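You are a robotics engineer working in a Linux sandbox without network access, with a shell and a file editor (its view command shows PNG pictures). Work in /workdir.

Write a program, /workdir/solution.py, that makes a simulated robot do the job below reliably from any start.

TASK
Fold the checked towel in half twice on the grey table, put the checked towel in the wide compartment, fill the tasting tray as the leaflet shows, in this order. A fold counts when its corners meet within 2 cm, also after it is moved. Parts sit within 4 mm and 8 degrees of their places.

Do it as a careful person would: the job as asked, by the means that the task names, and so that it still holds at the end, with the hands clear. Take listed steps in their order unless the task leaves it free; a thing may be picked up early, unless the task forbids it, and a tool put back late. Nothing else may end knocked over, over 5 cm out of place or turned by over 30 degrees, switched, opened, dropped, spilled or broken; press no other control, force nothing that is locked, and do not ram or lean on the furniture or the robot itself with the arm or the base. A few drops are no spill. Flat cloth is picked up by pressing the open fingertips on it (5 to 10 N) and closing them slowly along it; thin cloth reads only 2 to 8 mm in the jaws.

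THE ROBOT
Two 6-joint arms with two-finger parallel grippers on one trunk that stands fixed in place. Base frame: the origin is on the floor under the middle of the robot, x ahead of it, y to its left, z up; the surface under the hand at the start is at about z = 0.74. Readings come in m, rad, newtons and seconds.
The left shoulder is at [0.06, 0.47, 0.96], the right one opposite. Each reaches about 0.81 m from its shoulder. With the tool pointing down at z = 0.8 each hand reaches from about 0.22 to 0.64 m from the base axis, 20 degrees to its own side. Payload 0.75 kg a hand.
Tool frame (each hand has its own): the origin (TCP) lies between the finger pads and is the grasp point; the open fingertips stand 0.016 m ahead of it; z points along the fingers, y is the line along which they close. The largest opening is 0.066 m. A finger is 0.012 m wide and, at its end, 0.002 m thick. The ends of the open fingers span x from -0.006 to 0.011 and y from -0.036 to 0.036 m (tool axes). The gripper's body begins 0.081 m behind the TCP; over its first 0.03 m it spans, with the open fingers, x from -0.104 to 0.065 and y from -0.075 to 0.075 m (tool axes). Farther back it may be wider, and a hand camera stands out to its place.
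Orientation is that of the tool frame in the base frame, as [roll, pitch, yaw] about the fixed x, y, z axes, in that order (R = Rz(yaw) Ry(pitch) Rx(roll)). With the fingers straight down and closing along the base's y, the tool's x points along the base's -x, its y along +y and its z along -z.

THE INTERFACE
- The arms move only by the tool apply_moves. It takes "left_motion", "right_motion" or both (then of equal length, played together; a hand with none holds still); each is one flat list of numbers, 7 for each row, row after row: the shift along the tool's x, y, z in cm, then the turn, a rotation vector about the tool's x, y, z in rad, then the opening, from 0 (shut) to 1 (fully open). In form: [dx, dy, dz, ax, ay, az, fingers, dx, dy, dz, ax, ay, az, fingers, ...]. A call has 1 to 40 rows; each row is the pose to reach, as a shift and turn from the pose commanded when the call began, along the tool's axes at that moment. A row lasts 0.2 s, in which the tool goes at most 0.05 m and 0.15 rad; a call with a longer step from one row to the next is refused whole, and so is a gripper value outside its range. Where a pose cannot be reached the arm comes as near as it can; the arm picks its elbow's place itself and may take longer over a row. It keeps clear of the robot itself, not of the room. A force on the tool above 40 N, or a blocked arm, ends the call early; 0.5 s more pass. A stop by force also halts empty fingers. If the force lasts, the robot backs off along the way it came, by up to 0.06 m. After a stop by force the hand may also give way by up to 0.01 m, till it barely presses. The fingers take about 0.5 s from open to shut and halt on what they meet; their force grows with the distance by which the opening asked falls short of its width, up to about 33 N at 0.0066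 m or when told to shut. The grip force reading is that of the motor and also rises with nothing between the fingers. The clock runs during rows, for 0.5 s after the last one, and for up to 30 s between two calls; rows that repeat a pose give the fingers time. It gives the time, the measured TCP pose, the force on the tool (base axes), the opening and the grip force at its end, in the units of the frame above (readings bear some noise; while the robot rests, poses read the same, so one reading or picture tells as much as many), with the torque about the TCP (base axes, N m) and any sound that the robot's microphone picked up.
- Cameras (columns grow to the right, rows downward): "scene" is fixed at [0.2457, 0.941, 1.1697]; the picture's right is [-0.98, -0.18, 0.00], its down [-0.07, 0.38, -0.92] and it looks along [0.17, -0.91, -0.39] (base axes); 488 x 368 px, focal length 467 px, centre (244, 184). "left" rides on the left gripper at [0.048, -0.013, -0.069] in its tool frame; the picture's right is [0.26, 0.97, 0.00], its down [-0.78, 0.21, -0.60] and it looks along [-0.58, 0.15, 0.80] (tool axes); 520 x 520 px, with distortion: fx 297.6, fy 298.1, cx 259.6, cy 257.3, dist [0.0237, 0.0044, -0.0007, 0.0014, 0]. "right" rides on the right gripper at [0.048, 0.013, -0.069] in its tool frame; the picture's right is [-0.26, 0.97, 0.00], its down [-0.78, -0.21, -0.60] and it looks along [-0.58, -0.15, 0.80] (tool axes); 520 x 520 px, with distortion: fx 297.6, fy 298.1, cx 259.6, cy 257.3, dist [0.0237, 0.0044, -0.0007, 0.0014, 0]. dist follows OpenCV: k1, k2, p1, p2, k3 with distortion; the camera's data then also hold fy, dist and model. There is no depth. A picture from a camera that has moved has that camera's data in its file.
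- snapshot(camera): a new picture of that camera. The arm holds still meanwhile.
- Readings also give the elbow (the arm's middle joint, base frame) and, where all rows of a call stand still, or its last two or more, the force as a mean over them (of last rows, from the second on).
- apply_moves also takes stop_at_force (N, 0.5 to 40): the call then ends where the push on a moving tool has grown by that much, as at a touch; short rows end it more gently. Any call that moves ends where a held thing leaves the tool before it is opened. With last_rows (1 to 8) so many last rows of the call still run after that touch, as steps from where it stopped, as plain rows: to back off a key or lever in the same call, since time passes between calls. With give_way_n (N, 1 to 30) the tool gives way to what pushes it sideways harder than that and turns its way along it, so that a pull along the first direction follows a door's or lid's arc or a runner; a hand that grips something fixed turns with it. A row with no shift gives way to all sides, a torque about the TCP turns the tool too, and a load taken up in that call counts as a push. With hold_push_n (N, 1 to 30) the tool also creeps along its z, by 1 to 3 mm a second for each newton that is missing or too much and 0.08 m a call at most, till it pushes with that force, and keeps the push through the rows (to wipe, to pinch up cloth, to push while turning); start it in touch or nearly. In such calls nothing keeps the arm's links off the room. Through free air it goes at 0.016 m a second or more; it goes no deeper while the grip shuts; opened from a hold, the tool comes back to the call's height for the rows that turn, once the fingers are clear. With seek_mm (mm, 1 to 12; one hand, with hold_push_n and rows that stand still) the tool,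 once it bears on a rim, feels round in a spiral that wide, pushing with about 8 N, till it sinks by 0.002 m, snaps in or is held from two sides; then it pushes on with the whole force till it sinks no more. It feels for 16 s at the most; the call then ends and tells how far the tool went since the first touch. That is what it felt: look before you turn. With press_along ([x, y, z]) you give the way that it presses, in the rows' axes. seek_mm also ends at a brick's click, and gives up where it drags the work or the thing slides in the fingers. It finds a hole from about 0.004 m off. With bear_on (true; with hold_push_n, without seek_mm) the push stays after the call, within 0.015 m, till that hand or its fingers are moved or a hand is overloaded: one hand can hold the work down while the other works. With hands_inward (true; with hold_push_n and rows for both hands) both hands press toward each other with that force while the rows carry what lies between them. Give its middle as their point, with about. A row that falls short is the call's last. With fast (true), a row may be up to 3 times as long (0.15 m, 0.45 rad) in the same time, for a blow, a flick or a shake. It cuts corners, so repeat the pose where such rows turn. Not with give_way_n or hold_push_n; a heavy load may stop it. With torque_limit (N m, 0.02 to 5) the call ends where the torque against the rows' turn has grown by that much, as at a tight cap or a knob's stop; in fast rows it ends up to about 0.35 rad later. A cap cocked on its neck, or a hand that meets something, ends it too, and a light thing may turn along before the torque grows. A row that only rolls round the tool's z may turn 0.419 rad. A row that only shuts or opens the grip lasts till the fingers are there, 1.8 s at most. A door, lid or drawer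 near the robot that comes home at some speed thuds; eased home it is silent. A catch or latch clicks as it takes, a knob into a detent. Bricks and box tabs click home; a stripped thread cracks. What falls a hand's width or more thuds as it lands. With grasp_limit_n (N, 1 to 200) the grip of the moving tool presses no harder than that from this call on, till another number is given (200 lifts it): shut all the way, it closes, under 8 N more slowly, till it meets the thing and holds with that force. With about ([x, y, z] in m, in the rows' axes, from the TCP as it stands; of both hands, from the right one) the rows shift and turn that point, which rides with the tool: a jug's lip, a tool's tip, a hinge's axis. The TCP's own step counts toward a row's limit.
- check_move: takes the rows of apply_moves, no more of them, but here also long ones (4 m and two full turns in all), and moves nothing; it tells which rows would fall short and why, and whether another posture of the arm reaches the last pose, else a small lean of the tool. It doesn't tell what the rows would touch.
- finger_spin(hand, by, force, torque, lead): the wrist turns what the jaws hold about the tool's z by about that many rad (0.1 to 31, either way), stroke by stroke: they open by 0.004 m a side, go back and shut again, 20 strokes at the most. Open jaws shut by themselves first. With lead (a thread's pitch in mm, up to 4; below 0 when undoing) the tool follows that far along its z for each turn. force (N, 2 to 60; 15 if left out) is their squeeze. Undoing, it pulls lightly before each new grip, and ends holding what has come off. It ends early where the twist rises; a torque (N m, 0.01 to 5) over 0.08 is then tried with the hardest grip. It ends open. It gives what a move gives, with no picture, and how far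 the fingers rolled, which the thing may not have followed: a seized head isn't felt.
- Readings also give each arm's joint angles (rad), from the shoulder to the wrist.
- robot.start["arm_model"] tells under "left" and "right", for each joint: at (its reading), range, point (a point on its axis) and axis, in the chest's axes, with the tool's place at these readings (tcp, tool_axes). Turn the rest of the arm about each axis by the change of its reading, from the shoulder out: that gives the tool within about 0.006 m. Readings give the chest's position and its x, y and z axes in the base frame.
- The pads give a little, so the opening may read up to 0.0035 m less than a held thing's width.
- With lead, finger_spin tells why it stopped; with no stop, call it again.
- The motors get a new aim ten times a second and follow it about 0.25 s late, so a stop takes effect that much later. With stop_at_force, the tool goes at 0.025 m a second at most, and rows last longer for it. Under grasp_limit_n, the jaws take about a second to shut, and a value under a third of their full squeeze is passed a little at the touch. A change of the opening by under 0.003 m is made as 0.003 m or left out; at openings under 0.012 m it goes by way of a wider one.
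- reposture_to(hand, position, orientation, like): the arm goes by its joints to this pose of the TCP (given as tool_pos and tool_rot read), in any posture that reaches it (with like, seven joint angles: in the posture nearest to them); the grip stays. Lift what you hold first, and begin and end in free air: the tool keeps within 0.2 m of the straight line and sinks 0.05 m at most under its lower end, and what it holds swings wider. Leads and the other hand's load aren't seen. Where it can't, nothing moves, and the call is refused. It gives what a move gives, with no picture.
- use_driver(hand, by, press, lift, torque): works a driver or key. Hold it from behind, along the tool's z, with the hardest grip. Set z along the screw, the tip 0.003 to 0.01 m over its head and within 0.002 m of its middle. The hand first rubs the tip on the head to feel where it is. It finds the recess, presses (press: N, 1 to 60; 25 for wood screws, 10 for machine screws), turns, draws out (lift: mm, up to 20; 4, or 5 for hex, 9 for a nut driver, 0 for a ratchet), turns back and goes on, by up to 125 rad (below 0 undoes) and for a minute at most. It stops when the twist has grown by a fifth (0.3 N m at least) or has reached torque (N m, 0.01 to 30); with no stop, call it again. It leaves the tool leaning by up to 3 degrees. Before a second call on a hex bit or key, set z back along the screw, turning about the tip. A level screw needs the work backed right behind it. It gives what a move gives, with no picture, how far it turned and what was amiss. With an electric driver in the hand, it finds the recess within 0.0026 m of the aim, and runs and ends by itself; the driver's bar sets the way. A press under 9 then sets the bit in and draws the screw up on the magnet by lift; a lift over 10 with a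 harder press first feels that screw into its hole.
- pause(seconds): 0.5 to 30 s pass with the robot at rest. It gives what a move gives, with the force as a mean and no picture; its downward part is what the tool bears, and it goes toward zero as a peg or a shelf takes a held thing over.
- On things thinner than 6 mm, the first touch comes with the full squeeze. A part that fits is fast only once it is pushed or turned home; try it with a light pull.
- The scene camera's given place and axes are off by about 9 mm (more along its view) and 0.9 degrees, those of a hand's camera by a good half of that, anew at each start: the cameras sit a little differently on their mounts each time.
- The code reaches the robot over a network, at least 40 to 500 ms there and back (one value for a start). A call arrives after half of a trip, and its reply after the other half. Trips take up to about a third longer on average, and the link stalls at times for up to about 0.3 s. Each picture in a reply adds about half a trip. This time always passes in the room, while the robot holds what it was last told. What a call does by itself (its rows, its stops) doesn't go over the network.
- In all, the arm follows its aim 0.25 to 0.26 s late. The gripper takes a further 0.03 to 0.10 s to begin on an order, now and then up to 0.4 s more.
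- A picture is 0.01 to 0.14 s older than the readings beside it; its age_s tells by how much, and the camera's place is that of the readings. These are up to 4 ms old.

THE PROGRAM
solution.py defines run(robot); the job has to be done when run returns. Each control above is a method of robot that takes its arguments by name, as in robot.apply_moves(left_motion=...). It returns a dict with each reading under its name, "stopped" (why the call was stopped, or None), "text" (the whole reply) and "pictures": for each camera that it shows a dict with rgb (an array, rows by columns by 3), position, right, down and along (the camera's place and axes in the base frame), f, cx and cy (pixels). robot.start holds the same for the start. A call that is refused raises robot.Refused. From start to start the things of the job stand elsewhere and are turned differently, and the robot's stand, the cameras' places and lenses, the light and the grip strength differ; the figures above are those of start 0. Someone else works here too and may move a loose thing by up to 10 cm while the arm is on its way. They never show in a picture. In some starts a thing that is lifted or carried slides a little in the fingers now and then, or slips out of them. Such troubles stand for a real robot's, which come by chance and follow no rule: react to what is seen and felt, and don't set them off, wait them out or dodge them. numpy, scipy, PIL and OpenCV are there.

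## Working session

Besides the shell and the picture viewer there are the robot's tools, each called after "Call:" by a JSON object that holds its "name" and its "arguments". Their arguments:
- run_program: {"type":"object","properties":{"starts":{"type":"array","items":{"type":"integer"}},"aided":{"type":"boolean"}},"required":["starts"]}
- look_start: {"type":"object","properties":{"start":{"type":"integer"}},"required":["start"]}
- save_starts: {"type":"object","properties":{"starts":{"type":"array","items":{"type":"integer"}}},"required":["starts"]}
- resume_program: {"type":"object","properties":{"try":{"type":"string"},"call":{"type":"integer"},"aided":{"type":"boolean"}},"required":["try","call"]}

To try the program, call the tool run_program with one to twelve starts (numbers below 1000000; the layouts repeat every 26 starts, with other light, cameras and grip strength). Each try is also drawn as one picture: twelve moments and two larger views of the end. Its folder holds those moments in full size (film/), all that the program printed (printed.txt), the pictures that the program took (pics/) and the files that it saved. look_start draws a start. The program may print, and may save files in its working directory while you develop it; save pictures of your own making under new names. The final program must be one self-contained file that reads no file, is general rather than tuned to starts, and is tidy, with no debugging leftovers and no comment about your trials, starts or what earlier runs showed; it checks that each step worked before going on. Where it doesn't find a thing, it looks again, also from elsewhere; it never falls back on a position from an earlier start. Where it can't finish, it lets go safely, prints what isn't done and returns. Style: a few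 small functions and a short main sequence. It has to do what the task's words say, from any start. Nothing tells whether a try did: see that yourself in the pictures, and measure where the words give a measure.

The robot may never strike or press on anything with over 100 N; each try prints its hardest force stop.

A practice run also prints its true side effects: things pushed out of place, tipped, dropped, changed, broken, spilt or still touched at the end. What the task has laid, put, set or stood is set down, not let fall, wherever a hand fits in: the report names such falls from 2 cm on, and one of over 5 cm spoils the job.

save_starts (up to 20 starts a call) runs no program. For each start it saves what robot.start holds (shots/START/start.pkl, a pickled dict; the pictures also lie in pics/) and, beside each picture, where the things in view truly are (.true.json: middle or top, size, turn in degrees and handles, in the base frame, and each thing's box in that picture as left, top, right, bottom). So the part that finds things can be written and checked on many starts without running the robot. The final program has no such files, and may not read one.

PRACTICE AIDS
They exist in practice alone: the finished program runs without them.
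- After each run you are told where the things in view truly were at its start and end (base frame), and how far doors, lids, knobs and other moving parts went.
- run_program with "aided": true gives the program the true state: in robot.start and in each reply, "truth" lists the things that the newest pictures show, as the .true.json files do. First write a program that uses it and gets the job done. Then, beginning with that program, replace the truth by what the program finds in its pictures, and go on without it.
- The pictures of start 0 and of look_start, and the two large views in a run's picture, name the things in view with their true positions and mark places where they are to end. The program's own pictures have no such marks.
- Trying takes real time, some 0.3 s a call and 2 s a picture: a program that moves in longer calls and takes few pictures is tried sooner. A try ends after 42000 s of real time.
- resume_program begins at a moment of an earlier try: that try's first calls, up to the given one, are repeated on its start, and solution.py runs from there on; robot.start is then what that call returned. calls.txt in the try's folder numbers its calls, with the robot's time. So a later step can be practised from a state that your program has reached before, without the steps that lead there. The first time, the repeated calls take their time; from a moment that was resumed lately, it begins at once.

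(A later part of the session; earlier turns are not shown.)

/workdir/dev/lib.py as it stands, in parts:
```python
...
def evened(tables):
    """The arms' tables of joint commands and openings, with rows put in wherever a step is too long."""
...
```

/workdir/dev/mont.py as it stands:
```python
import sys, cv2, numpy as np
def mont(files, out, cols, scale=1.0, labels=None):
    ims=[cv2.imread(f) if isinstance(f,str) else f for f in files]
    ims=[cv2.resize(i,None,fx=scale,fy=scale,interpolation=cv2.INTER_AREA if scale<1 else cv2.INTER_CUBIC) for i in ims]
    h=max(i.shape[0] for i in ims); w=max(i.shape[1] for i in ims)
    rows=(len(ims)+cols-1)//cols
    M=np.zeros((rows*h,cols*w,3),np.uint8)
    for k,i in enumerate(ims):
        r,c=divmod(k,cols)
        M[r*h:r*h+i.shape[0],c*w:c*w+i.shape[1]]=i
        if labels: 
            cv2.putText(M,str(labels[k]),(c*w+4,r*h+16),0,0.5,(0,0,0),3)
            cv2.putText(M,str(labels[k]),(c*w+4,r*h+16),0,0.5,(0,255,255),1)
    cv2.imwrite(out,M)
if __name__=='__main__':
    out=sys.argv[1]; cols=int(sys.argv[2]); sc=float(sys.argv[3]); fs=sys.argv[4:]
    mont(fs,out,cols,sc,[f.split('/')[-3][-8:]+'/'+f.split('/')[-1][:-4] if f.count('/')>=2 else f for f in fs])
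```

Call:
{"name": "run_program", "arguments": {"starts": [0,1,2,3,4,7,8,9,10,11,12,16], "aided": true}}

```text
start 0: the program ran to its end; ended at 141 s after 83 calls; force stops 0; side effects: none; picture: runs/013_start0/film.png
truly, at the start (base frame, m): checked towel middle [0.386, 0.019, 0.741], its own corners [[0.231, -0.188, 0.741], [0.532, -0.186, 0.741], [0.535, 0.216, 0.741], [0.233, 0.214, 0.742]], 100% lying open; grey table top [0.585, -0.05, 0.74], turned -90.0 degrees; wide compartment top [0.41, -0.396, 0.748], turned -90.0 degrees; honey pot middle [0.7, 0.238, 0.77], turned 88.0 degrees; honey dipper middle [0.509, 0.302, 0.803], turned -83.0 degrees; pot lid middle [0.434, 0.385, 0.753], turned 16.0 degrees; pale honey jar middle [0.325, 0.314, 0.765], turned 99.0 degrees; amber honey jar middle [0.415, 0.292, 0.765], turned 18.0 degrees; dark honey jar middle [0.494, 0.485, 0.765], turned 90.0 degrees; tasting tray middle [0.41, -0.355, 0.755], turned -90.0 degrees; dipper stand middle [0.509, 0.302, 0.755], turned -83.0 degrees
truly, at the end (base frame, m): checked towel middle [0.43, -0.432, 0.767], its own corners [[0.406, -0.416, 0.749], [0.449, -0.429, 0.749], [0.504, -0.482, 0.749], [0.51, -0.471, 0.749]], 22% lying open; grey table top [0.585, -0.05, 0.74], turned -90.0 degrees; wide compartment top [0.41, -0.396, 0.748], turned -90.0 degrees; honey pot middle [0.7, 0.238, 0.77], turned 88.0 degrees; honey dipper middle [0.509, 0.302, 0.803], turned -83.0 degrees; pot lid middle [0.434, 0.385, 0.753], turned 16.0 degrees; pale honey jar middle [0.325, 0.314, 0.765], turned 99.0 degrees; amber honey jar middle [0.415, 0.292, 0.765], turned 18.0 degrees; dark honey jar middle [0.494, 0.485, 0.765], turned 90.0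 degrees; tasting tray middle [0.41, -0.355, 0.755], turned -90.0 degrees; dipper stand middle [0.509, 0.302, 0.755], turned -83.0 degrees

start 1: the program ran to its end; ended at 150 s after 85 calls; force stops 0; side effects: none; picture: runs/013_start1/film.png
truly, at the start (base frame, m): checked towel middle [0.48, 0.02, 0.741], its own corners [[0.328, -0.19, 0.741], [0.629, -0.183, 0.741], [0.625, 0.22, 0.741], [0.324, 0.213, 0.742]], 100% lying open; grey table top [0.585, -0.05, 0.74], turned -90.0 degrees; wide compartment top [0.41, -0.396, 0.748], turned -90.0 degrees; honey pot middle [0.614, 0.449, 0.77], turned -18.0 degrees; honey dipper middle [0.644, 0.265, 0.803], turned -70.0 degrees; pot lid middle [0.452, 0.298, 0.753], turned -119.0 degrees; pale honey jar middle [0.333, 0.37, 0.765], turned 72.0 degrees; amber honey jar middle [0.756, 0.31, 0.765], turned 130.0 degrees; dark honey jar middle [0.284, 0.282, 0.765], turned 132.0 degrees; tasting tray middle [0.41, -0.355, 0.755], turned -90.0 degrees; folded teal t-shirt middle [0.44, 1.047, 0.771], turned -89.0 degrees
truly, at the end (base frame, m): checked towel middle [0.414, -0.419, 0.762], its own corners [[0.415, -0.461, 0.749], [0.485, -0.454, 0.749], [0.428, -0.479, 0.749], [0.464, -0.435, 0.749]], 26% lying open; grey table top [0.585, -0.05, 0.74], turned -90.0 degrees; wide compartment top [0.41, -0.396, 0.748], turned -90.0 degrees; honey pot middle [0.614, 0.449, 0.77], turned -18.0 degrees; honey dipper middle [0.644, 0.265, 0.803], turned -70.0 degrees; pale honey jar middle [0.333, 0.37, 0.765], turned 72.0 degrees; amber honey jar middle [0.756, 0.31, 0.765], turned 130.0 degrees; dark honey jar middle [0.284, 0.282, 0.765], turned 132.0 degrees; tasting tray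 middle [0.41, -0.355, 0.755], turned -90.0 degrees; dipper stand middle [0.644, 0.265, 0.755], turned -70.0 degrees

start 2: the program ran to its end; ended at 74 s after 46 calls; force stops 0; side effects: none; picture: runs/013_start2/film.png
truly, at the start (base frame, m): checked towel middle [0.42, 0.031, 0.741], its own corners [[0.262, -0.174, 0.741], [0.563, -0.177, 0.741], [0.572, 0.226, 0.741], [0.27, 0.229, 0.742]], 100% lying open; grey table top [0.585, -0.05, 0.74], turned -90.0 degrees; wide compartment top [0.41, -0.396, 0.748], turned -90.0 degrees; honey pot middle [0.365, 0.304, 0.77], turned -171.0 degrees; honey dipper middle [0.666, 0.231, 0.803], turned -117.0 degrees; pot lid middle [0.309, 0.447, 0.753], turned 61.0 degrees; pale honey jar middle [0.483, 0.307, 0.765], turned 149.0 degrees; amber honey jar middle [0.667, 0.34, 0.765], turned 56.0 degrees; dark honey jar middle [0.457, 0.492, 0.765], turned 52.0 degrees; tasting tray middle [0.41, -0.355, 0.755], turned -90.0 degrees; folded teal t-shirt middle [0.44, 1.047, 0.771], turned -89.0 degrees; folded teal t-shirt middle [0.432, 1.05, 0.75], turned -91.0 degrees
truly, at the end (base frame, m): checked towel middle [0.334, 0.03, 0.743], its own corners [[0.428, -0.168, 0.741], [0.435, -0.159, 0.743], [0.376, 0.233, 0.741], [0.347, 0.222, 0.741]], 53% lying open; grey table top [0.585, -0.05, 0.74], turned -90.0 degrees; wide compartment top [0.41, -0.396, 0.748], turned -90.0 degrees; honey pot middle [0.365, 0.304, 0.77], turned -171.0 degrees; honey dipper middle [0.666, 0.231, 0.803], turned -117.0 degrees; pot lid middle [0.309, 0.447, 0.753], turned 61.0 degrees; pale honey jar middle [0.483, 0.307, 0.765], turned 149.0 degrees; amber honey jar middle [0.667, 0.34, 0.765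], turned 56.0 degrees; dark honey jar middle [0.457, 0.492, 0.765], turned 52.0 degrees; tasting tray middle [0.41, -0.355, 0.755], turned -90.0 degrees; dipper stand middle [0.666, 0.231, 0.755], turned -117.0 degrees; tray leaflet middle [0.809, -0.189, 0.873], turned -93.0 degrees

start 3: the program ran to its end; ended at 219 s after 114 calls; force stops 0; side effects: none; picture: runs/013_start3/film.png
truly, at the start (base frame, m): checked towel middle [0.488, 0.018, 0.741], its own corners [[0.335, -0.191, 0.741], [0.637, -0.185, 0.741], [0.634, 0.217, 0.741], [0.333, 0.212, 0.742]], 100% lying open; grey table top [0.635, -0.05, 0.74], turned -90.0 degrees; wide compartment top [0.46, -0.396, 0.748], turned -90.0 degrees; honey pot middle [0.486, 0.451, 0.77], turned 77.0 degrees; honey dipper middle [0.536, 0.269, 0.803], turned -107.0 degrees; pot lid middle [0.63, 0.417, 0.753], turned 37.0 degrees; pale honey jar middle [0.763, 0.255, 0.765], turned -23.0 degrees; amber honey jar middle [0.444, 0.35, 0.765], turned -157.0 degrees; dark honey jar middle [0.79, 0.327, 0.765], turned 4.0 degrees; dipper stand middle [0.536, 0.269, 0.755], turned -107.0 degrees; tasting tray middle [0.46, -0.355, 0.755], turned -90.0 degrees
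truly, at the end (base frame, m): checked towel middle [0.468, -0.386, 0.762], its own corners [[0.527, -0.453, 0.751], [0.539, -0.459, 0.762], [0.576, -0.453, 0.749], [0.494, -0.415, 0.749]], 21% lying open; grey table top [0.635, -0.05, 0.74], turned -90.0 degrees; wide compartment top [0.46, -0.396, 0.748], turned -90.0 degrees; honey pot middle [0.486, 0.451, 0.77], turned 77.0 degrees; honey dipper middle [0.536, 0.269, 0.803], turned -107.0 degrees; pot lid middle [0.63, 0.417, 0.753], turned 37.0 degrees; pale honey jar middle [0.763, 0.255, 0.765], turned -23.0 degrees; amber honey jar middle [0.444, 0.35, 0.765], turned -157.0 degrees; tasting tray middle [0.46, -0.355, 0.755], turned -90.0 degrees; dipper stand middle [0.536, 0.269, 0.755], turned -107.0 degrees

start 4: the program crashed; ended at 73 s after 46 calls; force stops 0; side effects: market towel is still touched; picture: runs/013_start4/film.png
truly, at the start (base frame, m): checked towel middle [0.462, 0.022, 0.741], its own corners [[0.3, -0.18, 0.741], [0.601, -0.188, 0.741], [0.617, 0.215, 0.741], [0.316, 0.223, 0.742]], 100% lying open; grey table top [0.585, -0.05, 0.74], turned -90.0 degrees; wide compartment top [0.41, -0.396, 0.748], turned -90.0 degrees; honey pot middle [0.474, 0.424, 0.77], turned -62.0 degrees; honey dipper middle [0.674, 0.144, 0.803], turned -103.0 degrees; pot lid middle [0.487, 0.31, 0.753], turned 34.0 degrees; pale honey jar middle [0.394, 0.392, 0.765], turned -95.0 degrees; amber honey jar middle [0.397, 0.304, 0.765], turned -113.0 degrees; dark honey jar middle [0.296, 0.408, 0.765], turned -2.0 degrees; dipper stand middle [0.674, 0.144, 0.755], turned -103.0 degrees; tasting tray middle [0.41, -0.355, 0.755], turned -90.0 degrees
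truly, at the end (base frame, m): checked towel middle [0.355, 0.034, 0.742], its own corners [[0.413, -0.176, 0.741], [0.424, -0.168, 0.743], [0.426, 0.234, 0.742], [0.427, 0.224, 0.741]], 53% lying open; grey table top [0.585, -0.05, 0.74], turned -90.0 degrees; wide compartment top [0.41, -0.396, 0.748], turned -90.0 degrees; honey pot middle [0.474, 0.424, 0.77], turned -62.0 degrees; honey dipper middle [0.674, 0.144, 0.803], turned -103.0 degrees; pot lid middle [0.487, 0.31, 0.753], turned 34.0 degrees; pale honey jar middle [0.394, 0.392, 0.765], turned -95.0 degrees; amber honey jar middle [0.397, 0.304, 0.765], turned -113.0 degrees; dark honey jar middle [0.296, 0.408, 0.765], turned -2.0 degrees; tasting tray middle [0.41, -0.355, 0.755], turned -90.0 degrees; tray leaflet middle [0.728, -0.188, 0.873], turned -89.0 degrees; dipper stand middle [0.674, 0.144, 0.755], turned -103.0 degrees
Traceback (most recent call last):
  File "solution.py", line 803, in run
    flip(robot, arms, gauge, tray, *v[1])
    ~~~~^^^^^^^^^^^^^^^^^^^^^^^^^^^^^^^^^
  File "solution.py", line 753, in flip
    move({R: shifted(plans[R][0][0], .05*UP), L: L.nearest(gaze(xyz(end+.30j, .745), .26, 10, -60))}, {L: 1, R: 1})
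    ~~~~^^^^^^^^^^^^^^^^^^^^^^^^^^^^^^^^^^^^^^^^^^^^^^^^^^^^^^^^^^^^^^^^^^^^^^^^^^^^^^^^^^^^^^^^^^^^^^^^^^^^^^^^^^^
  File "solution.py", line 258, in move
    reply = play({arm: between(arm.goal, goal, count) + [goal] for arm, goal in goals.items()}, openings, **options)
  File "solution.py", line 241, in play
    reply = arm.robot.apply_moves(**{f"{arm.name}_motion": arm.rows(part[:, :6], part[:, 6])
  File "solution.py", line 640, in call
    r = getattr(s.r, name)(**kw)
Refused: row 8 steps farther than a row can; nothing moved

start 7: the program ran to its end; ended at 160 s after 84 calls; force stops 0; side effects: none; picture: runs/013_start7/film.png
truly, at the start (base frame, m): checked towel middle [0.385, 0.02, 0.741], its own corners [[0.222, -0.181, 0.741], [0.523, -0.191, 0.741], [0.541, 0.211, 0.741], [0.24, 0.221, 0.742]], 100% lying open; grey table top [0.585, -0.05, 0.74], turned -90.0 degrees; wide compartment top [0.41, -0.396, 0.748], turned -90.0 degrees; honey pot middle [0.682, 0.295, 0.77], turned -131.0 degrees; honey dipper middle [0.577, 0.281, 0.803], turned -73.0 degrees; pot lid middle [0.525, 0.463, 0.753], turned 140.0 degrees; pale honey jar middle [0.265, 0.456, 0.765], turned -29.0 degrees; amber honey jar middle [0.281, 0.349, 0.765], turned -156.0 degrees; dark honey jar middle [0.52, 0.371, 0.765], turned 172.0 degrees; tasting tray middle [0.41, -0.355, 0.755], turned -90.0 degrees; tray leaflet middle [0.746, -0.07, 0.873], turned -106.0 degrees; folded teal t-shirt middle [0.44, 1.047, 0.771], turned -89.0 degrees; folded teal t-shirt middle [0.432, 1.05, 0.75], turned -91.0 degrees
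truly, at the end (base frame, m): checked towel middle [0.361, -0.021, 0.746], its own corners [[0.354, -0.126, 0.754], [0.438, 0.08, 0.744], [0.44, 0.083, 0.742], [0.432, 0.089, 0.741]], 30% lying open; grey table top [0.585, -0.05, 0.74], turned -90.0 degrees; wide compartment top [0.41, -0.396, 0.748], turned -90.0 degrees; honey pot middle [0.682, 0.295, 0.77], turned -131.0 degrees; honey dipper middle [0.577, 0.281, 0.803], turned -73.0 degrees; pot lid middle [0.525, 0.463, 0.753], turned 140.0 degrees; pale honey jar middle [0.265, 0.456, 0.765], turned -29.0 degrees; amber honey jar middle [0.281, 0.349, 0.765], turned -156.0 degrees; dark honey jar middle [0.52, 0.371, 0.765], turned 172.0 degrees; tasting tray middle [0.41, -0.355, 0.755], turned -90.0 degrees; dipper stand middle [0.577, 0.281, 0.755], turned -73.0 degrees

start 8: the program ran to its end; ended at 145 s after 87 calls; force stops 0; side effects: none; picture: runs/013_start8/film.png
truly, at the start (base frame, m): checked towel middle [0.38, 0.028, 0.741], its own corners [[0.225, -0.179, 0.741], [0.526, -0.177, 0.741], [0.529, 0.225, 0.741], [0.227, 0.223, 0.742]], 100% lying open; grey table top [0.585, -0.05, 0.74], turned -90.0 degrees; wide compartment top [0.41, -0.396, 0.748], turned -90.0 degrees; honey pot middle [0.63, 0.374, 0.77], turned 82.0 degrees; honey dipper middle [0.668, 0.259, 0.803], turned -72.0 degrees; pot lid middle [0.385, 0.382, 0.753], turned -141.0 degrees; pale honey jar middle [0.503, 0.323, 0.765], turned 35.0 degrees; amber honey jar middle [0.291, 0.337, 0.765], turned -97.0 degrees; dark honey jar middle [0.299, 0.424, 0.765], turned 160.0 degrees; tasting tray middle [0.41, -0.355, 0.755], turned -90.0 degrees; folded teal t-shirt middle [0.44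, 1.047, 0.771], turned -89.0 degrees; folded teal t-shirt middle [0.432, 1.05, 0.75], turned -91.0 degrees
truly, at the end (base frame, m): checked towel middle [0.351, -0.059, 0.75], its own corners [[0.292, -0.149, 0.743], [0.335, -0.053, 0.755], [0.441, 0.033, 0.742], [0.447, 0.03, 0.741]], 29% lying open; grey table top [0.585, -0.05, 0.74], turned -90.0 degrees; wide compartment top [0.399, -0.376, 0.748], turned -92.0 degrees; honey pot middle [0.63, 0.374, 0.77], turned 82.0 degrees; honey dipper middle [0.668, 0.259, 0.803], turned -72.0 degrees; pot lid middle [0.385, 0.382, 0.753], turned -141.0 degrees; pale honey jar middle [0.503, 0.323, 0.765], turned 35.0 degrees; amber honey jar middle [0.291, 0.337, 0.765], turned -97.0 degrees; dark honey jar middle [0.299, 0.424, 0.765], turned 160.0 degrees; tasting tray middle [0.401, -0.335, 0.755], turned -92.0 degrees; dipper stand middle [0.668, 0.259, 0.755], turned -72.0 degrees

start 9: the program ran to its end; ended at 176 s after 84 calls; force stops 0; side effects: none; picture: runs/013_start9/film.png
truly, at the start (base frame, m): checked towel middle [0.492, 0.026, 0.741], its own corners [[0.342, -0.185, 0.741], [0.644, -0.175, 0.741], [0.635, 0.227, 0.741], [0.334, 0.217, 0.742]], 100% lying open; grey table top [0.635, -0.05, 0.74], turned -90.0 degrees; wide compartment top [0.46, -0.396, 0.748], turned -90.0 degrees; honey pot middle [0.457, 0.305, 0.77], turned 117.0 degrees; honey dipper middle [0.745, 0.237, 0.803], turned -91.0 degrees; pot lid middle [0.557, 0.351, 0.753], turned 171.0 degrees; pale honey jar middle [0.63, 0.435, 0.765], turned 59.0 degrees; amber honey jar middle [0.382, 0.456, 0.765], turned -79.0 degrees; dark honey jar middle [0.334, 0.383, 0.765], turned -154.0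 degrees; tasting tray middle [0.46, -0.355, 0.755], turned -90.0 degrees; dipper stand middle [0.745, 0.237, 0.755], turned -91.0 degrees
truly, at the end (base frame, m): checked towel middle [0.397, -0.052, 0.747], its own corners [[0.433, -0.055, 0.752], [0.435, -0.058, 0.757], [0.473, 0.028, 0.741], [0.484, 0.012, 0.741]], 26% lying open; wide compartment top [0.409, -0.3, 0.75], turned -89.0 degrees; honey pot middle [0.457, 0.305, 0.77], turned 117.0 degrees; honey dipper middle [0.745, 0.237, 0.803], turned -91.0 degrees; pot lid middle [0.557, 0.351, 0.753], turned 171.0 degrees; pale honey jar middle [0.63, 0.435, 0.765], turned 59.0 degrees; amber honey jar middle [0.382, 0.456, 0.765], turned -79.0 degrees; dark honey jar middle [0.334, 0.383, 0.765], turned -154.0 degrees; tasting tray middle [0.409, -0.259, 0.757], turned -89.0 degrees; tray leaflet middle [0.782, -0.237, 0.873], turned -83.0 degrees

start 10: the program crashed; ended at 52 s after 35 calls; force stops 0; side effects: market towel is still touched; picture: runs/013_start10/film.png
truly, at the start (base frame, m): checked towel middle [0.452, 0.021, 0.741], its own corners [[0.284, -0.176, 0.741], [0.585, -0.193, 0.741], [0.613, 0.209, 0.741], [0.312, 0.226, 0.742]], 100% lying open; grey table top [0.585, -0.05, 0.74], turned -90.0 degrees; wide compartment top [0.41, -0.396, 0.748], turned -90.0 degrees; honey pot middle [0.518, 0.412, 0.77], turned 23.0 degrees; honey dipper middle [0.709, 0.218, 0.803], turned -79.0 degrees; pot lid middle [0.411, 0.337, 0.753], turned -27.0 degrees; pale honey jar middle [0.432, 0.421, 0.765], turned -64.0 degrees; amber honey jar middle [0.3, 0.295, 0.765], turned 69.0 degrees; dark honey jar middle [0.354, 0.461, 0.765], turned -122.0 degrees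; tasting tray middle [0.41, -0.355, 0.755], turned -90.0 degrees
truly, at the end (base frame, m): checked towel middle [0.353, 0.036, 0.743], its own corners [[0.416, -0.173, 0.741], [0.43, -0.167, 0.744], [0.428, 0.235, 0.742], [0.42, 0.228, 0.741]], 54% lying open; grey table top [0.585, -0.05, 0.74], turned -90.0 degrees; wide compartment top [0.41, -0.396, 0.748], turned -90.0 degrees; honey pot middle [0.518, 0.412, 0.77], turned 23.0 degrees; honey dipper middle [0.709, 0.218, 0.803], turned -79.0 degrees; pot lid middle [0.411, 0.337, 0.753], turned -27.0 degrees; pale honey jar middle [0.432, 0.421, 0.765], turned -64.0 degrees; amber honey jar middle [0.3, 0.295, 0.765], turned 69.0 degrees; dark honey jar middle [0.354, 0.461, 0.765], turned -122.0 degrees; tasting tray middle [0.41, -0.355, 0.755], turned -90.0 degrees; dipper stand middle [0.709, 0.218, 0.755], turned -79.0 degrees
Traceback (most recent call last):
  File "solution.py", line 801, in run
    slide(jobs); shot(robot, 'slid')
    ~~~~~^^^^^^
  File "solution.py", line 706, in slide
    move({a: shifted(p, .02*UP) for a, p in g.items()}, {a: 0 for a in g})
    ~~~~^^^^^^^^^^^^^^^^^^^^^^^^^^^^^^^^^^^^^^^^^^^^^^^^^^^^^^^^^^^^^^^^^^
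  File "solution.py", line 258, in move
    reply = play({arm: between(arm.goal, goal, count) + [goal] for arm, goal in goals.items()}, openings, **options)
  File "solution.py", line 241, in play
    reply = arm.robot.apply_moves(**{f"{arm.name}_motion": arm.rows(part[:, :6], part[:, 6])
  File "solution.py", line 640, in call
    r = getattr(s.r, name)(**kw)
Refused: row 7 steps farther than a row can; nothing moved

start 11: the program ran to its end; ended at 164 s after 97 calls; force stops 0; side effects: none; picture: runs/013_start11/film.png
truly, at the start (base frame, m): checked towel middle [0.427, 0.018, 0.741], its own corners [[0.266, -0.185, 0.741], [0.568, -0.191, 0.741], [0.581, 0.211, 0.741], [0.28, 0.217, 0.742]], 100% lying open; grey table top [0.585, -0.05, 0.74], turned -90.0 degrees; wide compartment top [0.41, -0.396, 0.748], turned -90.0 degrees; honey pot middle [0.707, 0.265, 0.77], turned 35.0 degrees; honey dipper middle [0.589, 0.307, 0.803], turned -94.0 degrees; pot lid middle [0.451, 0.29, 0.753], turned -8.0 degrees; pale honey jar middle [0.381, 0.463, 0.765], turned -114.0 degrees; amber honey jar middle [0.36, 0.35, 0.765], turned 134.0 degrees; dark honey jar middle [0.257, 0.417, 0.765], turned 152.0 degrees; dipper stand middle [0.589, 0.307, 0.755], turned -94.0 degrees; tasting tray middle [0.41, -0.355, 0.755], turned -90.0 degrees; tray leaflet middle [0.73, -0.164, 0.873], turned -95.0 degrees
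truly, at the end (base frame, m): checked towel middle [0.425, -0.417, 0.764], its own corners [[0.419, -0.471, 0.749], [0.476, -0.494, 0.749], [0.453, -0.47, 0.749], [0.455, -0.45, 0.749]], 20% lying open; grey table top [0.585, -0.05, 0.74], turned -90.0 degrees; wide compartment top [0.41, -0.396, 0.748], turned -90.0 degrees; honey pot middle [0.707, 0.265, 0.77], turned 35.0 degrees; honey dipper middle [0.589, 0.307, 0.803], turned -94.0 degrees; pot lid middle [0.451, 0.29, 0.753], turned -8.0 degrees; pale honey jar middle [0.381, 0.463, 0.765], turned -114.0 degrees; amber honey jar middle [0.36, 0.35, 0.765], turned 134.0 degrees; dark honey jar middle [0.257, 0.417, 0.765], turned 152.0 degrees; tasting tray middle [0.41, -0.355, 0.755], turned -90.0 degrees; dipper stand middle [0.589, 0.307, 0.755], turned -94.0 degrees

start 12: the program ran to its end; ended at 140 s after 85 calls; force stops 3, the hardest at 54 N; side effects: none; picture: runs/013_start12/film.png
truly, at the start (base frame, m): checked towel middle [0.43, 0.017, 0.741], its own corners [[0.268, -0.185, 0.741], [0.569, -0.193, 0.741], [0.585, 0.209, 0.741], [0.284, 0.217, 0.742]], 100% lying open; grey table top [0.585, -0.05, 0.74], turned -90.0 degrees; wide compartment top [0.41, -0.396, 0.748], turned -90.0 degrees; honey pot middle [0.705, 0.286, 0.77], turned -153.0 degrees; honey dipper middle [0.655, 0.168, 0.803], turned -121.0 degrees; pot lid middle [0.473, 0.356, 0.753], turned 59.0 degrees; pale honey jar middle [0.351, 0.438, 0.765], turned 7.0 degrees; amber honey jar middle [0.562, 0.395, 0.765], turned -128.0 degrees; dark honey jar middle [0.337, 0.318, 0.765], turned -52.0 degrees; tasting tray middle [0.41, -0.355, 0.755], turned -90.0 degrees; dipper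 stand middle [0.655, 0.168, 0.755], turned -121.0 degrees
truly, at the end (base frame, m): checked towel middle [0.344, -0.063, 0.751], its own corners [[0.302, -0.156, 0.741], [0.322, -0.051, 0.747], [0.434, 0.027, 0.741], [0.426, 0.036, 0.741]], 27% lying open; grey table top [0.585, -0.05, 0.74], turned -90.0 degrees; wide compartment top [0.404, -0.378, 0.748], turned -92.0 degrees; honey pot middle [0.705, 0.286, 0.77], turned -153.0 degrees; honey dipper middle [0.655, 0.168, 0.803], turned -121.0 degrees; pale honey jar middle [0.351, 0.438, 0.765], turned 7.0 degrees; amber honey jar middle [0.562, 0.395, 0.765], turned -128.0 degrees; dark honey jar middle [0.337, 0.318, 0.765], turned -52.0 degrees; tasting tray middle [0.405, -0.337, 0.755], turned -92.0 degrees; dipper stand middle [0.655, 0.168, 0.755], turned -121.0 degrees

start 16: the program crashed; ended at 82 s after 47 calls; force stops 0; side effects: market towel is still touched; picture: runs/013_start16/film.png
truly, at the start (base frame, m): checked towel middle [0.42, 0.031, 0.741], its own corners [[0.262, -0.174, 0.741], [0.563, -0.177, 0.741], [0.572, 0.226, 0.741], [0.27, 0.229, 0.742]], 100% lying open; grey table top [0.585, -0.05, 0.74], turned -90.0 degrees; wide compartment top [0.41, -0.396, 0.748], turned -90.0 degrees; honey pot middle [0.335, 0.293, 0.77], turned -9.0 degrees; honey dipper middle [0.671, 0.173, 0.803], turned -52.0 degrees; pot lid middle [0.465, 0.32, 0.753], turned -61.0 degrees; pale honey jar middle [0.68, 0.457, 0.765], turned -27.0 degrees; amber honey jar middle [0.389, 0.493, 0.765], turned 122.0 degrees; dark honey jar middle [0.316, 0.402, 0.765], turned 35.0 degrees; dipper stand middle [0.671, 0.173, 0.755], turned -52.0 degrees; tasting tray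 middle [0.41, -0.355, 0.755], turned -90.0 degrees
truly, at the end (base frame, m): checked towel middle [0.36, 0.038, 0.743], its own corners [[0.446, -0.166, 0.741], [0.451, -0.153, 0.743], [0.402, 0.245, 0.741], [0.408, 0.234, 0.741]], 52% lying open; grey table top [0.585, -0.05, 0.74], turned -90.0 degrees; wide compartment top [0.41, -0.396, 0.748], turned -90.0 degrees; honey pot middle [0.335, 0.293, 0.77], turned -9.0 degrees; honey dipper middle [0.671, 0.173, 0.803], turned -52.0 degrees; pot lid middle [0.465, 0.32, 0.753], turned -61.0 degrees; pale honey jar middle [0.68, 0.457, 0.765], turned -27.0 degrees; amber honey jar middle [0.389, 0.493, 0.765], turned 122.0 degrees; dark honey jar middle [0.316, 0.402, 0.765], turned 35.0 degrees; tasting tray middle [0.41, -0.355, 0.755], turned -90.0 degrees; dipper stand middle [0.671, 0.173, 0.755], turned -52.0 degrees; tray leaflet middle [0.746, -0.191, 0.873], turned -79.0 degrees
Traceback (most recent call last):
  File "solution.py", line 801, in run
    slide(jobs); shot(robot, 'slid')
    ~~~~~^^^^^^
  File "solution.py", line 706, in slide
    move({a: shifted(p, .02*UP) for a, p in g.items()}, {a: 0 for a in g})
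    ~~~~^^^^^^^^^^^^^^^^^^^^^^^^^^^^^^^^^^^^^^^^^^^^^^^^^^^^^^^^^^^^^^^^^^
  File "solution.py", line 258, in move
    reply = play({arm: between(arm.goal, goal, count) + [goal] for arm, goal in goals.items()}, openings, **options)
  File "solution.py", line 241, in play
    reply = arm.robot.apply_moves(**{f"{arm.name}_motion": arm.rows(part[:, :6], part[:, 6])
  File "solution.py", line 640, in call
    r = getattr(s.r, name)(**kw)
Refused: row 7 steps farther than a row can; nothing moved
```

```bash
cd /workdir/runs; for s in 0 1 2 3 4 7 8 9 10 11 12 16; do grep -v -e '^ press' -e '^gauge' -e 'File ' -e '\^\^' 013_start$s/out.txt | sed 's/np.complex128//g; s/np.float64//g; s/array//g; s/, 7[0-9][0-9]\]/]/g; s/ top / /; s/open [0-9.]* gaps//' | cut -c1-210; echo; done
```

```text
0 ('A', (15, 0.036, 0.85, 0.072, 0, 0), ('spine', 0.04, 7, 0.9, 0))
 closed [0.0023, 0.0023] [([ 0.0023, -0.0005,  0.003 ]), ([0.0003, 0.0026, 0.0011])]
fold1 53.4 0.756  [16, 8, 403, 398, 408, 393] | [[424, -173], [437, -163], [428, 235], [421, 230]]
 slide [((-15-1j), ([-8., -1., -0.]), (0.7434), ([9.2, 6.1, 5.4])), ((-9+1j), ([-3.,  2., -0.]), (0.745), ([ 7.7, -5.7,  5.9]))]
slid 65.2 0.756  [15, 8, 402, 401, 410, 393] | [[411, -175], [424, -166], [422, 235], [418, 227]]
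 slide [((-15+0j), ([-5.,  1., -0.]), (0.7434), ([7.4, 5.1, 6.7]))]
slid 72.3 0.756  [15, 9, 401, 401, 410, 392] | [[402, -175], [415, -166], [423, 235], [419, 226]]
 closed [0.0023] [([0.0055, 0.003 , 0.0034])]
top 91.6 0.951  [158, 21, 340, 339, 330, 349] | [[321, -260], [343, -227, 916], [430, 51], [415, 67]]
left end (0.347+0.053j) 0.022306373058829626
down 98.0 0.773  [233, 21, 240, 25, 230, 26] | [[349, -158], [419, 64], [427, 59], [412, 74]]
fold2 102.3 0.778  [231, 21, 245, 30, 235, 30] | [[350, -163], [413, 59], [427, 59], [412, 74]]
 closed [0.0035] [([-0.0041,  0.0084,  0.0032])]
hang 124.1 0.943  [155, 14, 184, 39, 175, 53] | [[478, -137], [383, -14], [345, -22], [331, -26]]
turned 129.4 0.955  [42, 14, 104, 70, 110, 63] | [[406, -417], [446, -431], [501, -473], [501, -459]]
laid 135.0 0.813  [44, 13, 117, 76, 118, 73] | [[406, -416], [449, -429], [504, -482], [510, -470]]
end 140.3 0.813  [44, 12, 117, 76, 118, 74] | [[406, -416], [449, -429], [504, -482], [510, -471]]

1 ('B', (20, 0.036, 0.85, 0.072, 18, 1), ('spine', 0.035, 7, 0.85, 30))
 closed [0.0022, 0.0023] [([ 0.0009, -0.0019,  0.0024]), ([0.0049, 0.005 , 0.003 ])]
fold1 56.4 0.756  [8, 9, 399, 402, 406, 395] | [[423, -172], [430, -168], [427, 234], [420, 227]]
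 slide [((-9+6j), ([-0.,  0.,  0.]), (0.7447), ([7.5, 3.9, 7.2])), ((-9-1j), ([-0., -0.,  0.]), (0.744), ([ 8.5, -4.4,  5.3]))]
slid 68.0 0.756  [8, 9, 400, 403, 407, 396] | [[421, -172], [428, -168], [425, 235], [418, 228]]
 slide [((-9+6j), ([-0.,  1., -0.]), (0.7451), ([5.3, 0.7, 7.2])), ((-9-1j), ([-4.,  0., -0.]), (0.7442), ([ 7.4, -3.8,  6.6]))]
slid 75.1 0.755  [9, 8, 401, 402, 407, 396] | [[417, -172], [425, -167], [418, 235], [412, 229]]
 closed [0.0022] [([0.0074, 0.0006, 0.0041])]
top 95.4 0.945  [184, 51, 348, 298, 317, 326] | [[360, -274], [407, -202, 926], [465, 25], [434, 66]]
left end (0.376+0.043j) 0.02575758507432155
down 103.2 0.783  [129, 51, 169, 42, 119, 58] | [[512, -85], [437, 16], [465, 25], [434, 66]]
fold2 109.3 0.78  [161, 52, 167, 50, 116, 23] | [[511, -50], [431, 89], [464, 57], [432, 98]]
 closed [0.0029] [([-0.01  ,  0.0055,  0.0055])]
hang 132.0 0.95  [91, 45, 98, 55, 103, 14] | [[464, -85], [417, -7], [375, -36], [403, -8]]
turned 137.7 0.961  [69, 44, 53, 61, 31, 23] | [[416, -460], [485, -453], [429, -445], [466, -440]]
laid 143.6 0.808  [70, 56, 55, 62, 22, 28] | [[415, -461], [485, -454], [428, -479], [464, -435]]
end 149.2 0.807  [70, 56, 55, 62, 22, 28] | [[415, -461], [485, -454], [428, -479], [464, -435]]

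2 ('C', (20, 0.03, 0.75, 0.085, 0, 1), ('spine', 0.035, 15, 0.85, 20))
 closed [0.0021, 0.0021] [([ 0.0022, -0.0016,  0.0002]), ([0.002 , 0.0024, 0.0015])]
fold1 51.4 0.768  [9, 29, 397, 397, 403, 391] | [[433, -171], [440, -165], [432, 232], [403, 225]]
 slide [((-9+4j), ([-2., -0., -1.]), (0.7438), ([7.5, 4.3, 5.5])), ((-31-1j), ([-25.,   2.,   0.]), (0.7429), ([ 7.4, -3.7,  8.3]))]
slid 64.8 0.755  [10, 31, 397, 397, 404, 391] | [[430, -169], [437, -161], [404, 235], [374, 225]]
 slide [((-9+1j), ([-0.,  0., -0.]), (0.7435), ([7.3, 4. , 6.3])), ((-32-4j), ([-25.,  -0.,  -0.]), (0.743), ([ 7.9, -3.7,  8. ]))]
slid 73.2 0.755  [11, 31, 398, 396, 404, 391] | [[428, -168], [435, -159], [376, 233], [347, 222]]

3 ('A', (20, 0.036, 0.85, 0.072, 18, 1), ('spine', 0.035, 10, 0.85, 0))
 stop stopped in row 13 (left hand): the held thing left [0.0043, 0.004]
 closed [0.002, 0.0016] [([ 0.0083, -0.008 ,  0.0005]), ([0.0108, 0.0112, 0.0027])]
  carry 0.02 None [0.002, 0.0]
RETRY ['right']
  carry 0.003 None [0.002, 0.0]
retry 62.7 0.761  [300, 262, 402, 401, 492, 488] | [[362, -191], [661, -166], [613, 233], [351, 211]]
 closed [0.0097, 0.0022] [([ 0.0045, -0.0032,  0.0008]), ([0.0019, 0.0035, 0.0024])]
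fold1 90.1 0.766  [23, 13, 397, 399, 410, 386] | [[459, -167], [479, -154], [416, 241], [419, 228]]
 slide [((-22-4j), ([-13.,  -7.,  -0.]), (0.7446), ([8.9, 8. , 7.4])), ((4-9j), ([ 3., -5.,  0.]), (0.7424), ([-6.1,  6. ,  7.9]))]
slid 103.9 0.766  [23, 13, 398, 400, 411, 387] | [[441, -175], [461, -163], [422, 236], [423, 223]]
 slide [((-22-3j), ([-11.,  -3.,  -0.]), (0.7444), ([9.3, 5.7, 7. ])), ((1-9j), ([ 4., -6.,  0.]), (0.7425), ([-6. ,  5.5,  6.4]))]
slid 112.5 0.766  [22, 13, 398, 400, 411, 387] | [[425, -180], [445, -169], [429, 231], [428, 218]]
 closed [0.0023] [([ 0.0029, -0.0048,  0.0034])]
top 134.0 0.961  [17, 9, 317, 330, 324, 323] | [[381, -233, 931], [397, -240, 935], [433, 26], [429, 17]]
left end (0.357+0.017j) 0.02372526050736709
down 142.1 0.793  [81, 9, 88, 54, 97, 52] | [[368, -41], [421, 14], [431, 30], [427, 21]]
fold2 154.1 0.78  [21, 9, 23, 21, 20, 30] | [[410, 59], [427, 72], [429, 51], [426, 42]]
 slide [((10-21j), ([ 1., -4., -0.]), (0.7488), ([3. , 9.3, 8.8]))]
slid2 168.8 0.78  [22, 9, 22, 22, 20, 30] | [[421, 40], [439, 52], [439, 30], [434, 22]]
 closed [0.004] [([0.0011, 0.0024, 0.0082])]
hang 186.4 0.959  [12, 69, 82, 26, 28, 86] | [[395, -3], [393, 5], [368, 5], [329, -53]]
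turned 192.4 0.959  [11, 98, 94, 26, 22, 104] | [[515, -524], [520, -532], [534, -513, 804], [464, -444]]
laid 198.4 0.798  [32, 90, 68, 29, 51, 87] | [[531, -474], [561, -472], [578, -452], [495, -416]]
end 204.6 0.805  [33, 90, 71, 26, 50, 89] | [[533, -476], [564, -472], [578, -453], [495, -416]]
 slide [((-13+41j), ([-7., 24., -1.]), (0.7545), ([ 8.1, -4.9,  7.4]))]
slid3 216.0 0.809  [17, 90, 50, 39, 49, 64] | [[527, -453], [539, -459], [576, -453], [494, -415]]

4 ('D', (15, 0.036, 0.85, 0.072, 0, 0), ('end', 0.04, 7, 0.9, 0))
 closed [0.002, 0.002] [([ 0.0069, -0.0045,  0.0024]), ([0.0029, 0.0031, 0.0017])]
fold1 53.5 0.765  [12, 10, 400, 402, 410, 392] | [[424, -176], [434, -168], [425, 234], [427, 224]]
 slide [((-12+1j), ([-2.,  0., -0.]), (0.7436), ([8.4, 5.7, 6. ]))]
slid 64.9 0.758  [13, 10, 400, 402, 410, 392] | [[418, -176], [429, -168], [426, 234], [427, 224]]
 slide [((-13+1j), ([-2.,  0., -0.]), (0.7437), ([8. , 5.4, 6.3]))]
slid 72.4 0.759  [13, 10, 400, 402, 410, 392] | [[413, -176], [424, -168], [426, 234], [427, 224]]

7 ('B', (20, 0.036, 0.85, 0.072, 18, 1), ('end', 0.035, 7, 0.85, 30))
 closed [0.0021, 0.0024] [([ 0.0048, -0.0027, -0.0006]), ([0.0021, 0.0071, 0.    ])]
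fold1 60.8 0.755  [10, 7, 401, 401, 408, 394] | [[426, -173], [434, -166], [431, 235], [428, 228]]
 slide [((-10+2j), ([-3., -1.,  0.]), (0.7418), ([8.9, 5. , 5.8]))]
slid 73.3 0.755  [10, 8, 402, 402, 409, 395] | [[422, -174], [430, -167], [432, 235], [428, 228]]
 slide [((-10+2j), ([-2., -0.,  0.]), (0.7418), ([8. , 5.4, 5.4]))]
slid 80.8 0.755  [10, 6, 403, 402, 409, 396] | [[418, -175], [426, -168], [432, 234], [429, 228]]
 closed [0.0018] [([ 0.0041, -0.0055,  0.0018])]
top 101.3 0.951  [164, 10, 306, 340, 304, 344] | [[306, -228], [357, -234, 920], [441, 44], [433, 50]]
left end (0.358+0.047j) 0.02839736050020311
down 109.5 0.775  [221, 9, 227, 8, 225, 12] | [[353, -162], [438, 43], [441, 45], [433, 50]]
fold2 117.0 0.773  [223, 10, 229, 4, 226, 11] | [[353, -126], [438, 80], [440, 83], [432, 89]]
 closed [0.0] [([0.0023, 0.0005, 0.0002])]
  carry 0.245 None [0.0]
hang 137.4 0.773  [222, 10, 229, 4, 226, 11] | [[354, -126], [438, 80], [440, 83], [432, 89]]
  carry 0.245 None [0.0]
  carry 0.022 None [0.0]
laid 150.3 0.773  [222, 10, 229, 4, 226, 11] | [[354, -126], [438, 80], [440, 83], [432, 89]]
end 159.3 0.773  [222, 10, 229, 4, 226, 11] | [[354, -126], [438, 80], [440, 83], [432, 89]]

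8 ('D', (20, 0.03, 0.75, 0.085, 0, 1), ('end', 0.035, 20, 0.85, 30))
 closed [0.0024, 0.0024] [([ 0.0046, -0.0033,  0.002 ]), ([-0.0004,  0.0015,  0.0013])]
fold1 56.0 0.771  [19, 22, 401, 401, 416, 386] | [[419, -175], [431, -160], [412, 241], [429, 226]]
 slide [((-14-7j), ([-8., -6., -0.]), (0.7433), ([8.8, 7.1, 6. ])), ((19-10j), ([ 19., -11.,   0.]), (0.7441), ([-8.4,  5.3,  6.9]))]
slid 67.5 0.756  [18, 22, 400, 400, 414, 385] | [[407, -184], [419, -170], [432, 230], [448, 214]]
 slide [((-14-6j), ([-6., -4.,  0.]), (0.7433), ([6.8, 5.5, 7.2])), ((18-11j), ([ 14., -10.,   0.]), (0.744), ([-6.2,  5.9,  5.7]))]
slid 74.7 0.756  [19, 22, 399, 399, 414, 383] | [[395, -192], [408, -178], [448, 219], [462, 202]]
 closed [0.0019] [([ 0.0053, -0.0019,  0.0047])]
top 93.4 0.944  [113, 6, 323, 330, 322, 331] | [[260, -231], [300, -227, 889], [441, 33], [447, 30]]
left end (0.36+0.033j) 0.02925772352401243
down 99.2 0.791  [111, 6, 236, 132, 234, 135] | [[293, -149], [335, -46], [441, 33], [447, 30]]
fold2 103.7 0.791  [105, 6, 236, 137, 235, 140] | [[292, -149], [335, -53], [441, 33], [447, 30]]
 closed [0.0265] [([-0.0034, -0.0084,  0.0153])]
  carry 0.245 stopped in row 4 (right hand): the held thing left the tool; the commanded pose is now the measured one [0.0]
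hang 124.4 0.791  [105, 6, 236, 137, 235, 140] | [[292, -149], [335, -53], [441, 33], [447, 30]]
  carry 0.245 None [0.0]
  carry 0.022 None [0.0]
laid 136.7 0.791  [105, 6, 236, 137, 235, 140] | [[292, -149], [335, -53], [441, 33], [447, 30]]
end 144.9 0.791  [105, 6, 236, 137, 235, 140] | [[292, -149], [335, -53], [441, 33], [447, 30]]

9 ('C', (15, 0.036, 0.85, 0.072, 0, 0), ('end', 0.035, 10, 0.85, 15))
 closed [0.0024, 0.002] [([ 0.003 , -0.004 ,  0.0018]), ([0.0011, 0.0034, 0.0023])]
fold1 65.7 0.757  [21, 24, 401, 400, 418, 383] | [[452, -172], [464, -154], [445, 246], [463, 229]]
 slide [((-14-10j), ([-10.,  -9.,  -0.]), (0.744), ([9. , 7.5, 6.3])), ((20-12j), ([ 18., -13.,   0.]), (0.7437), ([-7.3,  5. ,  5.6]))]
slid 81.8 0.756  [22, 24, 400, 398, 417, 381] | [[436, -184], [449, -166], [466, 232], [482, 214]]
 slide [((-15-10j), ([-8., -7., -0.]), (0.7437), ([8.5, 7.4, 7.9])), ((18-13j), ([ 15., -12.,   0.]), (0.7434), ([-7.4,  6.7,  6.4]))]
slid 91.3 0.756  [21, 23, 400, 398, 416, 381] | [[422, -193], [436, -177], [483, 219], [497, 200]]
 closed [0.0027] [([0.0055, 0.0004, 0.003 ])]
top 113.9 0.954  [12, 21, 321, 337, 331, 327] | [[354, -223, 909], [361, -228, 918], [466, 40], [478, 22]]
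left end (0.404+0.032j) 0.02918452050236539
down 121.6 0.786  [11, 21, 91, 103, 96, 98] | [[411, -37], [404, -37], [466, 40], [478, 22]]
fold2 128.8 0.782  [7, 22, 86, 97, 96, 86] | [[431, -55], [435, -57], [472, 31], [484, 12]]
 closed [0.0258] [([ 0.0058, -0.0161,  0.012 ])]
  carry 0.245 stopped in row 18 (right hand): the held thing left the tool; the commanded pose is now the measured one [0.0]
hang 153.7 0.775  [6, 19, 84, 95, 92, 86] | [[433, -55], [435, -58], [473, 28], [484, 12]]
  carry 0.245 None [0.0]
  carry 0.022 None [0.0]
laid 165.6 0.775  [6, 19, 84, 95, 92, 86] | [[433, -55], [435, -58], [473, 28], [484, 12]]
end 174.1 0.775  [6, 19, 84, 95, 92, 86] | [[433, -55], [435, -58], [473, 28], [484, 12]]

10 ('C', (15, 0.036, 0.85, 0.072, 0, 0), ('spine', 0.03, 7, 0.75, 30))
 closed [0.0019, 0.0021] [([ 0.0027, -0.001 ,  0.0032]), ([0.0049, 0.0053, 0.0034])]
fold1 49.0 0.768  [15, 10, 401, 402, 408, 395] | [[416, -173], [430, -167], [428, 235], [420, 228]]

11 ('D', (20, 0.036, 0.85, 0.072, 18, 1), ('spine', 0.045, 7, 1, 30))
 stop stopped in row 11 (left hand): the held thing left [0.0109, 0.0144]
 closed [0.0019, 0.0019] [([ 0.0055, -0.0034,  0.0013]), ([0.0085, 0.0103, 0.0028])]
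fold1 55.8 0.761  [13, 10, 400, 403, 410, 393] | [[423, -178], [434, -171], [431, 232], [431, 222]]
 slide [((-13+2j), ([-4., -0., -0.]), (0.7445), ([7.3, 3.4, 6.7]))]
slid 68.0 0.755  [13, 9, 401, 403, 410, 394] | [[416, -179], [427, -172], [432, 231], [431, 222]]
 slide [((-13+2j), ([-4.,  1., -0.]), (0.7445), ([6.2, 4.8, 7.4]))]
slid 75.2 0.755  [13, 9, 401, 402, 410, 393] | [[409, -180], [420, -172], [433, 230], [432, 221]]
 closed [0.0019] [([ 0.0041, -0.0028,  0.0037])]
top 94.6 0.951  [164, 7, 301, 343, 299, 346] | [[305, -223], [357, -237, 924], [442, 42], [436, 47]]
left end (0.367+0.045j) 0.028785238302698662
down 102.3 0.773  [207, 7, 218, 19, 214, 22] | [[384, -164], [440, 36], [442, 42], [436, 47]]
fold2 109.2 0.772  [210, 7, 217, 3, 213, 10] | [[387, -134], [442, 69], [441, 72], [436, 77]]
 closed [0.0038] [([-0.0062,  0.0066,  0.0051])]
hang 130.8 0.962  [75, 8, 50, 37, 46, 31] | [[398, -78], [401, -6], [414, -34], [408, -28]]
turned 136.1 0.964  [67, 12, 38, 36, 37, 46] | [[415, -474], [479, -491], [452, -469], [450, -457]]
laid 142.0 0.8  [60, 19, 39, 34, 32, 49] | [[420, -471], [476, -494], [452, -469], [454, -450]]
end 152.5 0.796  [60, 18, 38, 34, 32, 48] | [[420, -470], [476, -494], [452, -469], [454, -451]]
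 slide [((5+24j), ([ 2., 18.,  0.]), (0.7545), ([-3.8, -2.8,  6.4]))]
slid3 161.9 0.794  [61, 20, 41, 33, 34, 48] | [[419, -471], [476, -494], [453, -470], [455, -450]]

12 ('B', (20, 0.03, 0.75, 0.085, 0, 1), ('end', 0.03, 12, 0.75, 30))
 closed [0.0023, 0.0025] [([ 0.0024, -0.0017,  0.0026]), ([0.0009, 0.0025, 0.    ])]
fold1 55.4 0.755  [11, 8, 402, 402, 409, 395] | [[417, -174], [426, -167], [424, 235], [420, 228]]
 slide [((-11+2j), ([-2.,  1., -0.]), (0.7422), ([5.9, 2.3, 5.9]))]
slid 66.2 0.755  [10, 7, 402, 402, 408, 396] | [[408, -174], [417, -168], [425, 234], [421, 228]]
 slide [((-11+4j), ([-3.,  0.,  0.]), (0.7422), ([7.7, 3.8, 6.3]))]
slid 72.6 0.755  [11, 7, 402, 401, 408, 395] | [[403, -175], [412, -168], [425, 233], [421, 227]]
 closed [0.0023] [([ 0.0054, -0.0002,  0.0041])]
top 91.3 0.945  [123, 12, 333, 327, 328, 332] | [[272, -256], [307, -231, 897], [434, 27], [426, 37]]
left end (0.346+0.032j) 0.027698492617170473
down 97.0 0.797  [105, 12, 227, 136, 223, 136] | [[304, -155], [323, -52], [434, 27], [426, 37]]
fold2 101.1 0.796  [107, 12, 228, 136, 225, 135] | [[302, -156], [322, -51], [434, 27], [426, 36]]
 stop stopped in row 3 (right hand): the force on the to [0.0419]
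 closed [0.0262] [([ 0.0075, -0.0172,  0.0123])]
  carry 0.245 stopped in row 5 (right hand): the held thing left the tool; the commanded pose is now the measured one [0.0]
hang 118.6 0.796  [107, 12, 228, 136, 225, 135] | [[302, -156], [322, -51], [434, 27], [426, 36]]
  carry 0.245 None [0.0]
  carry 0.022 None [0.0]
laid 131.1 0.796  [107, 12, 228, 136, 225, 135] | [[302, -156], [322, -51], [434, 27], [426, 36]]
end 139.8 0.796  [107, 12, 228, 136, 225, 135] | [[302, -156], [322, -51], [434, 27], [426, 36]]

16 ('C', (20, 0.036, 0.85, 0.072, 18, 1), ('spine', 0.04, 20, 0.9, 30))
 stop stopped in row 11 (left hand): the held thing left [0.0099, 0.0105]
 closed [0.0021, 0.0018] [([ 0.0044, -0.0056,  0.0021]), ([0.0076, 0.0088, 0.0016])]
  carry 0.02 None [0.0021, 0.0]
RETRY ['right']
  carry 0.003 None [0.0021, 0.0]
retry 58.1 0.762  [299, 263, 403, 401, 492, 489] | [[290, -175], [589, -157], [550, 243], [287, 228]]
 closed [0.009, 0.0021] [([ 0.0036, -0.0038,  0.002 ]), ([0.0001, 0.0042, 0.0012])]
fold1 79.8 0.773  [14, 12, 401, 401, 413, 389] | [[446, -166], [451, -153], [402, 245], [408, 234]]
```

```bash
cd /workdir/dev
cat show.py; ls ../runs/013_start3/pics | grep png | tr '\n' ' '; ls ../runs/012_start0/pics | grep png | tr '\n' ' '
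```

```text
"""show.py DIR cols scale [x0 y0 x1 y1] names... : montage with hand pictures turned upright."""
import sys,cv2,glob,os
from mont import mont
d,cols,sc=sys.argv[1],int(sys.argv[2]),float(sys.argv[3]); a=sys.argv[4:]; box=None
if a and ',' in a[0]: box=[int(v) for v in a[0].split(',')]; a=a[1:]
fs=[]
for p in a:
    dd=d
    if '/' in p: dd,p=p.split('/')
    fs+=sorted(glob.glob(f'/workdir/runs/{dd}/pics/{p}*.png'))
ims=[]
for f in fs:
    i=cv2.imread(f)
    if 'scene' not in f: i=i[::-1,::-1]
    if box: i=i[box[1]:box[3],box[0]:box[2]]
    ims.append(i.copy())
mont(ims,'/workdir/dev/m.png',cols,sc,[f.split('/')[-3][9:]+'/'+os.path.basename(f)[:-4] for f in fs])
000_left.png 000_right.png 000_scene.png 002_left.png 003_right.png 005_left.png 007_right.png 009_left.png 010_right.png 013_left.png 014_right.png 016_left.png 017_right.png 020_left.png 021_right.png 024_left.png 025_right.png 043_scene.png 057_scene.png 059_left.png 060_right.png 068_scene.png 075_scene.png 086_left.png 087_scene.png 091_left.png 092_scene.png 097_left.png 098_right.png 099_scene.png 107_scene.png 109_right.png 117_scene.png 119_scene.png 121_scene.png 125_right.png 126_scene.png 132_scene.png 134_right.png 000_left.png 000_right.png 000_scene.png 002_left.png 003_right.png 005_left.png 006_right.png 009_left.png 010_right.png 012_left.png 013_right.png 016_left.png 017_right.png 019_left.png 020_right.png 023_left.png 024_right.png 042_scene.png 044_left.png 045_right.png 046_scene.png 048_right.png 049_left.png 062_left.png 063_scene.png 068_left.png 069_scene.png 073_left.png 074_right.png 076_scene.png 078_right.png 086_left.png 091_left.png 092_scene.png 094_scene.png 099_scene.png 104_right.png 105_scene.png 
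```

```bash
cd /workdir/dev; python3 show.py 012_start0 3 1.15 062_left 068_left 073_left 086_left 091_left 104_right
```

```text
(no output)
```

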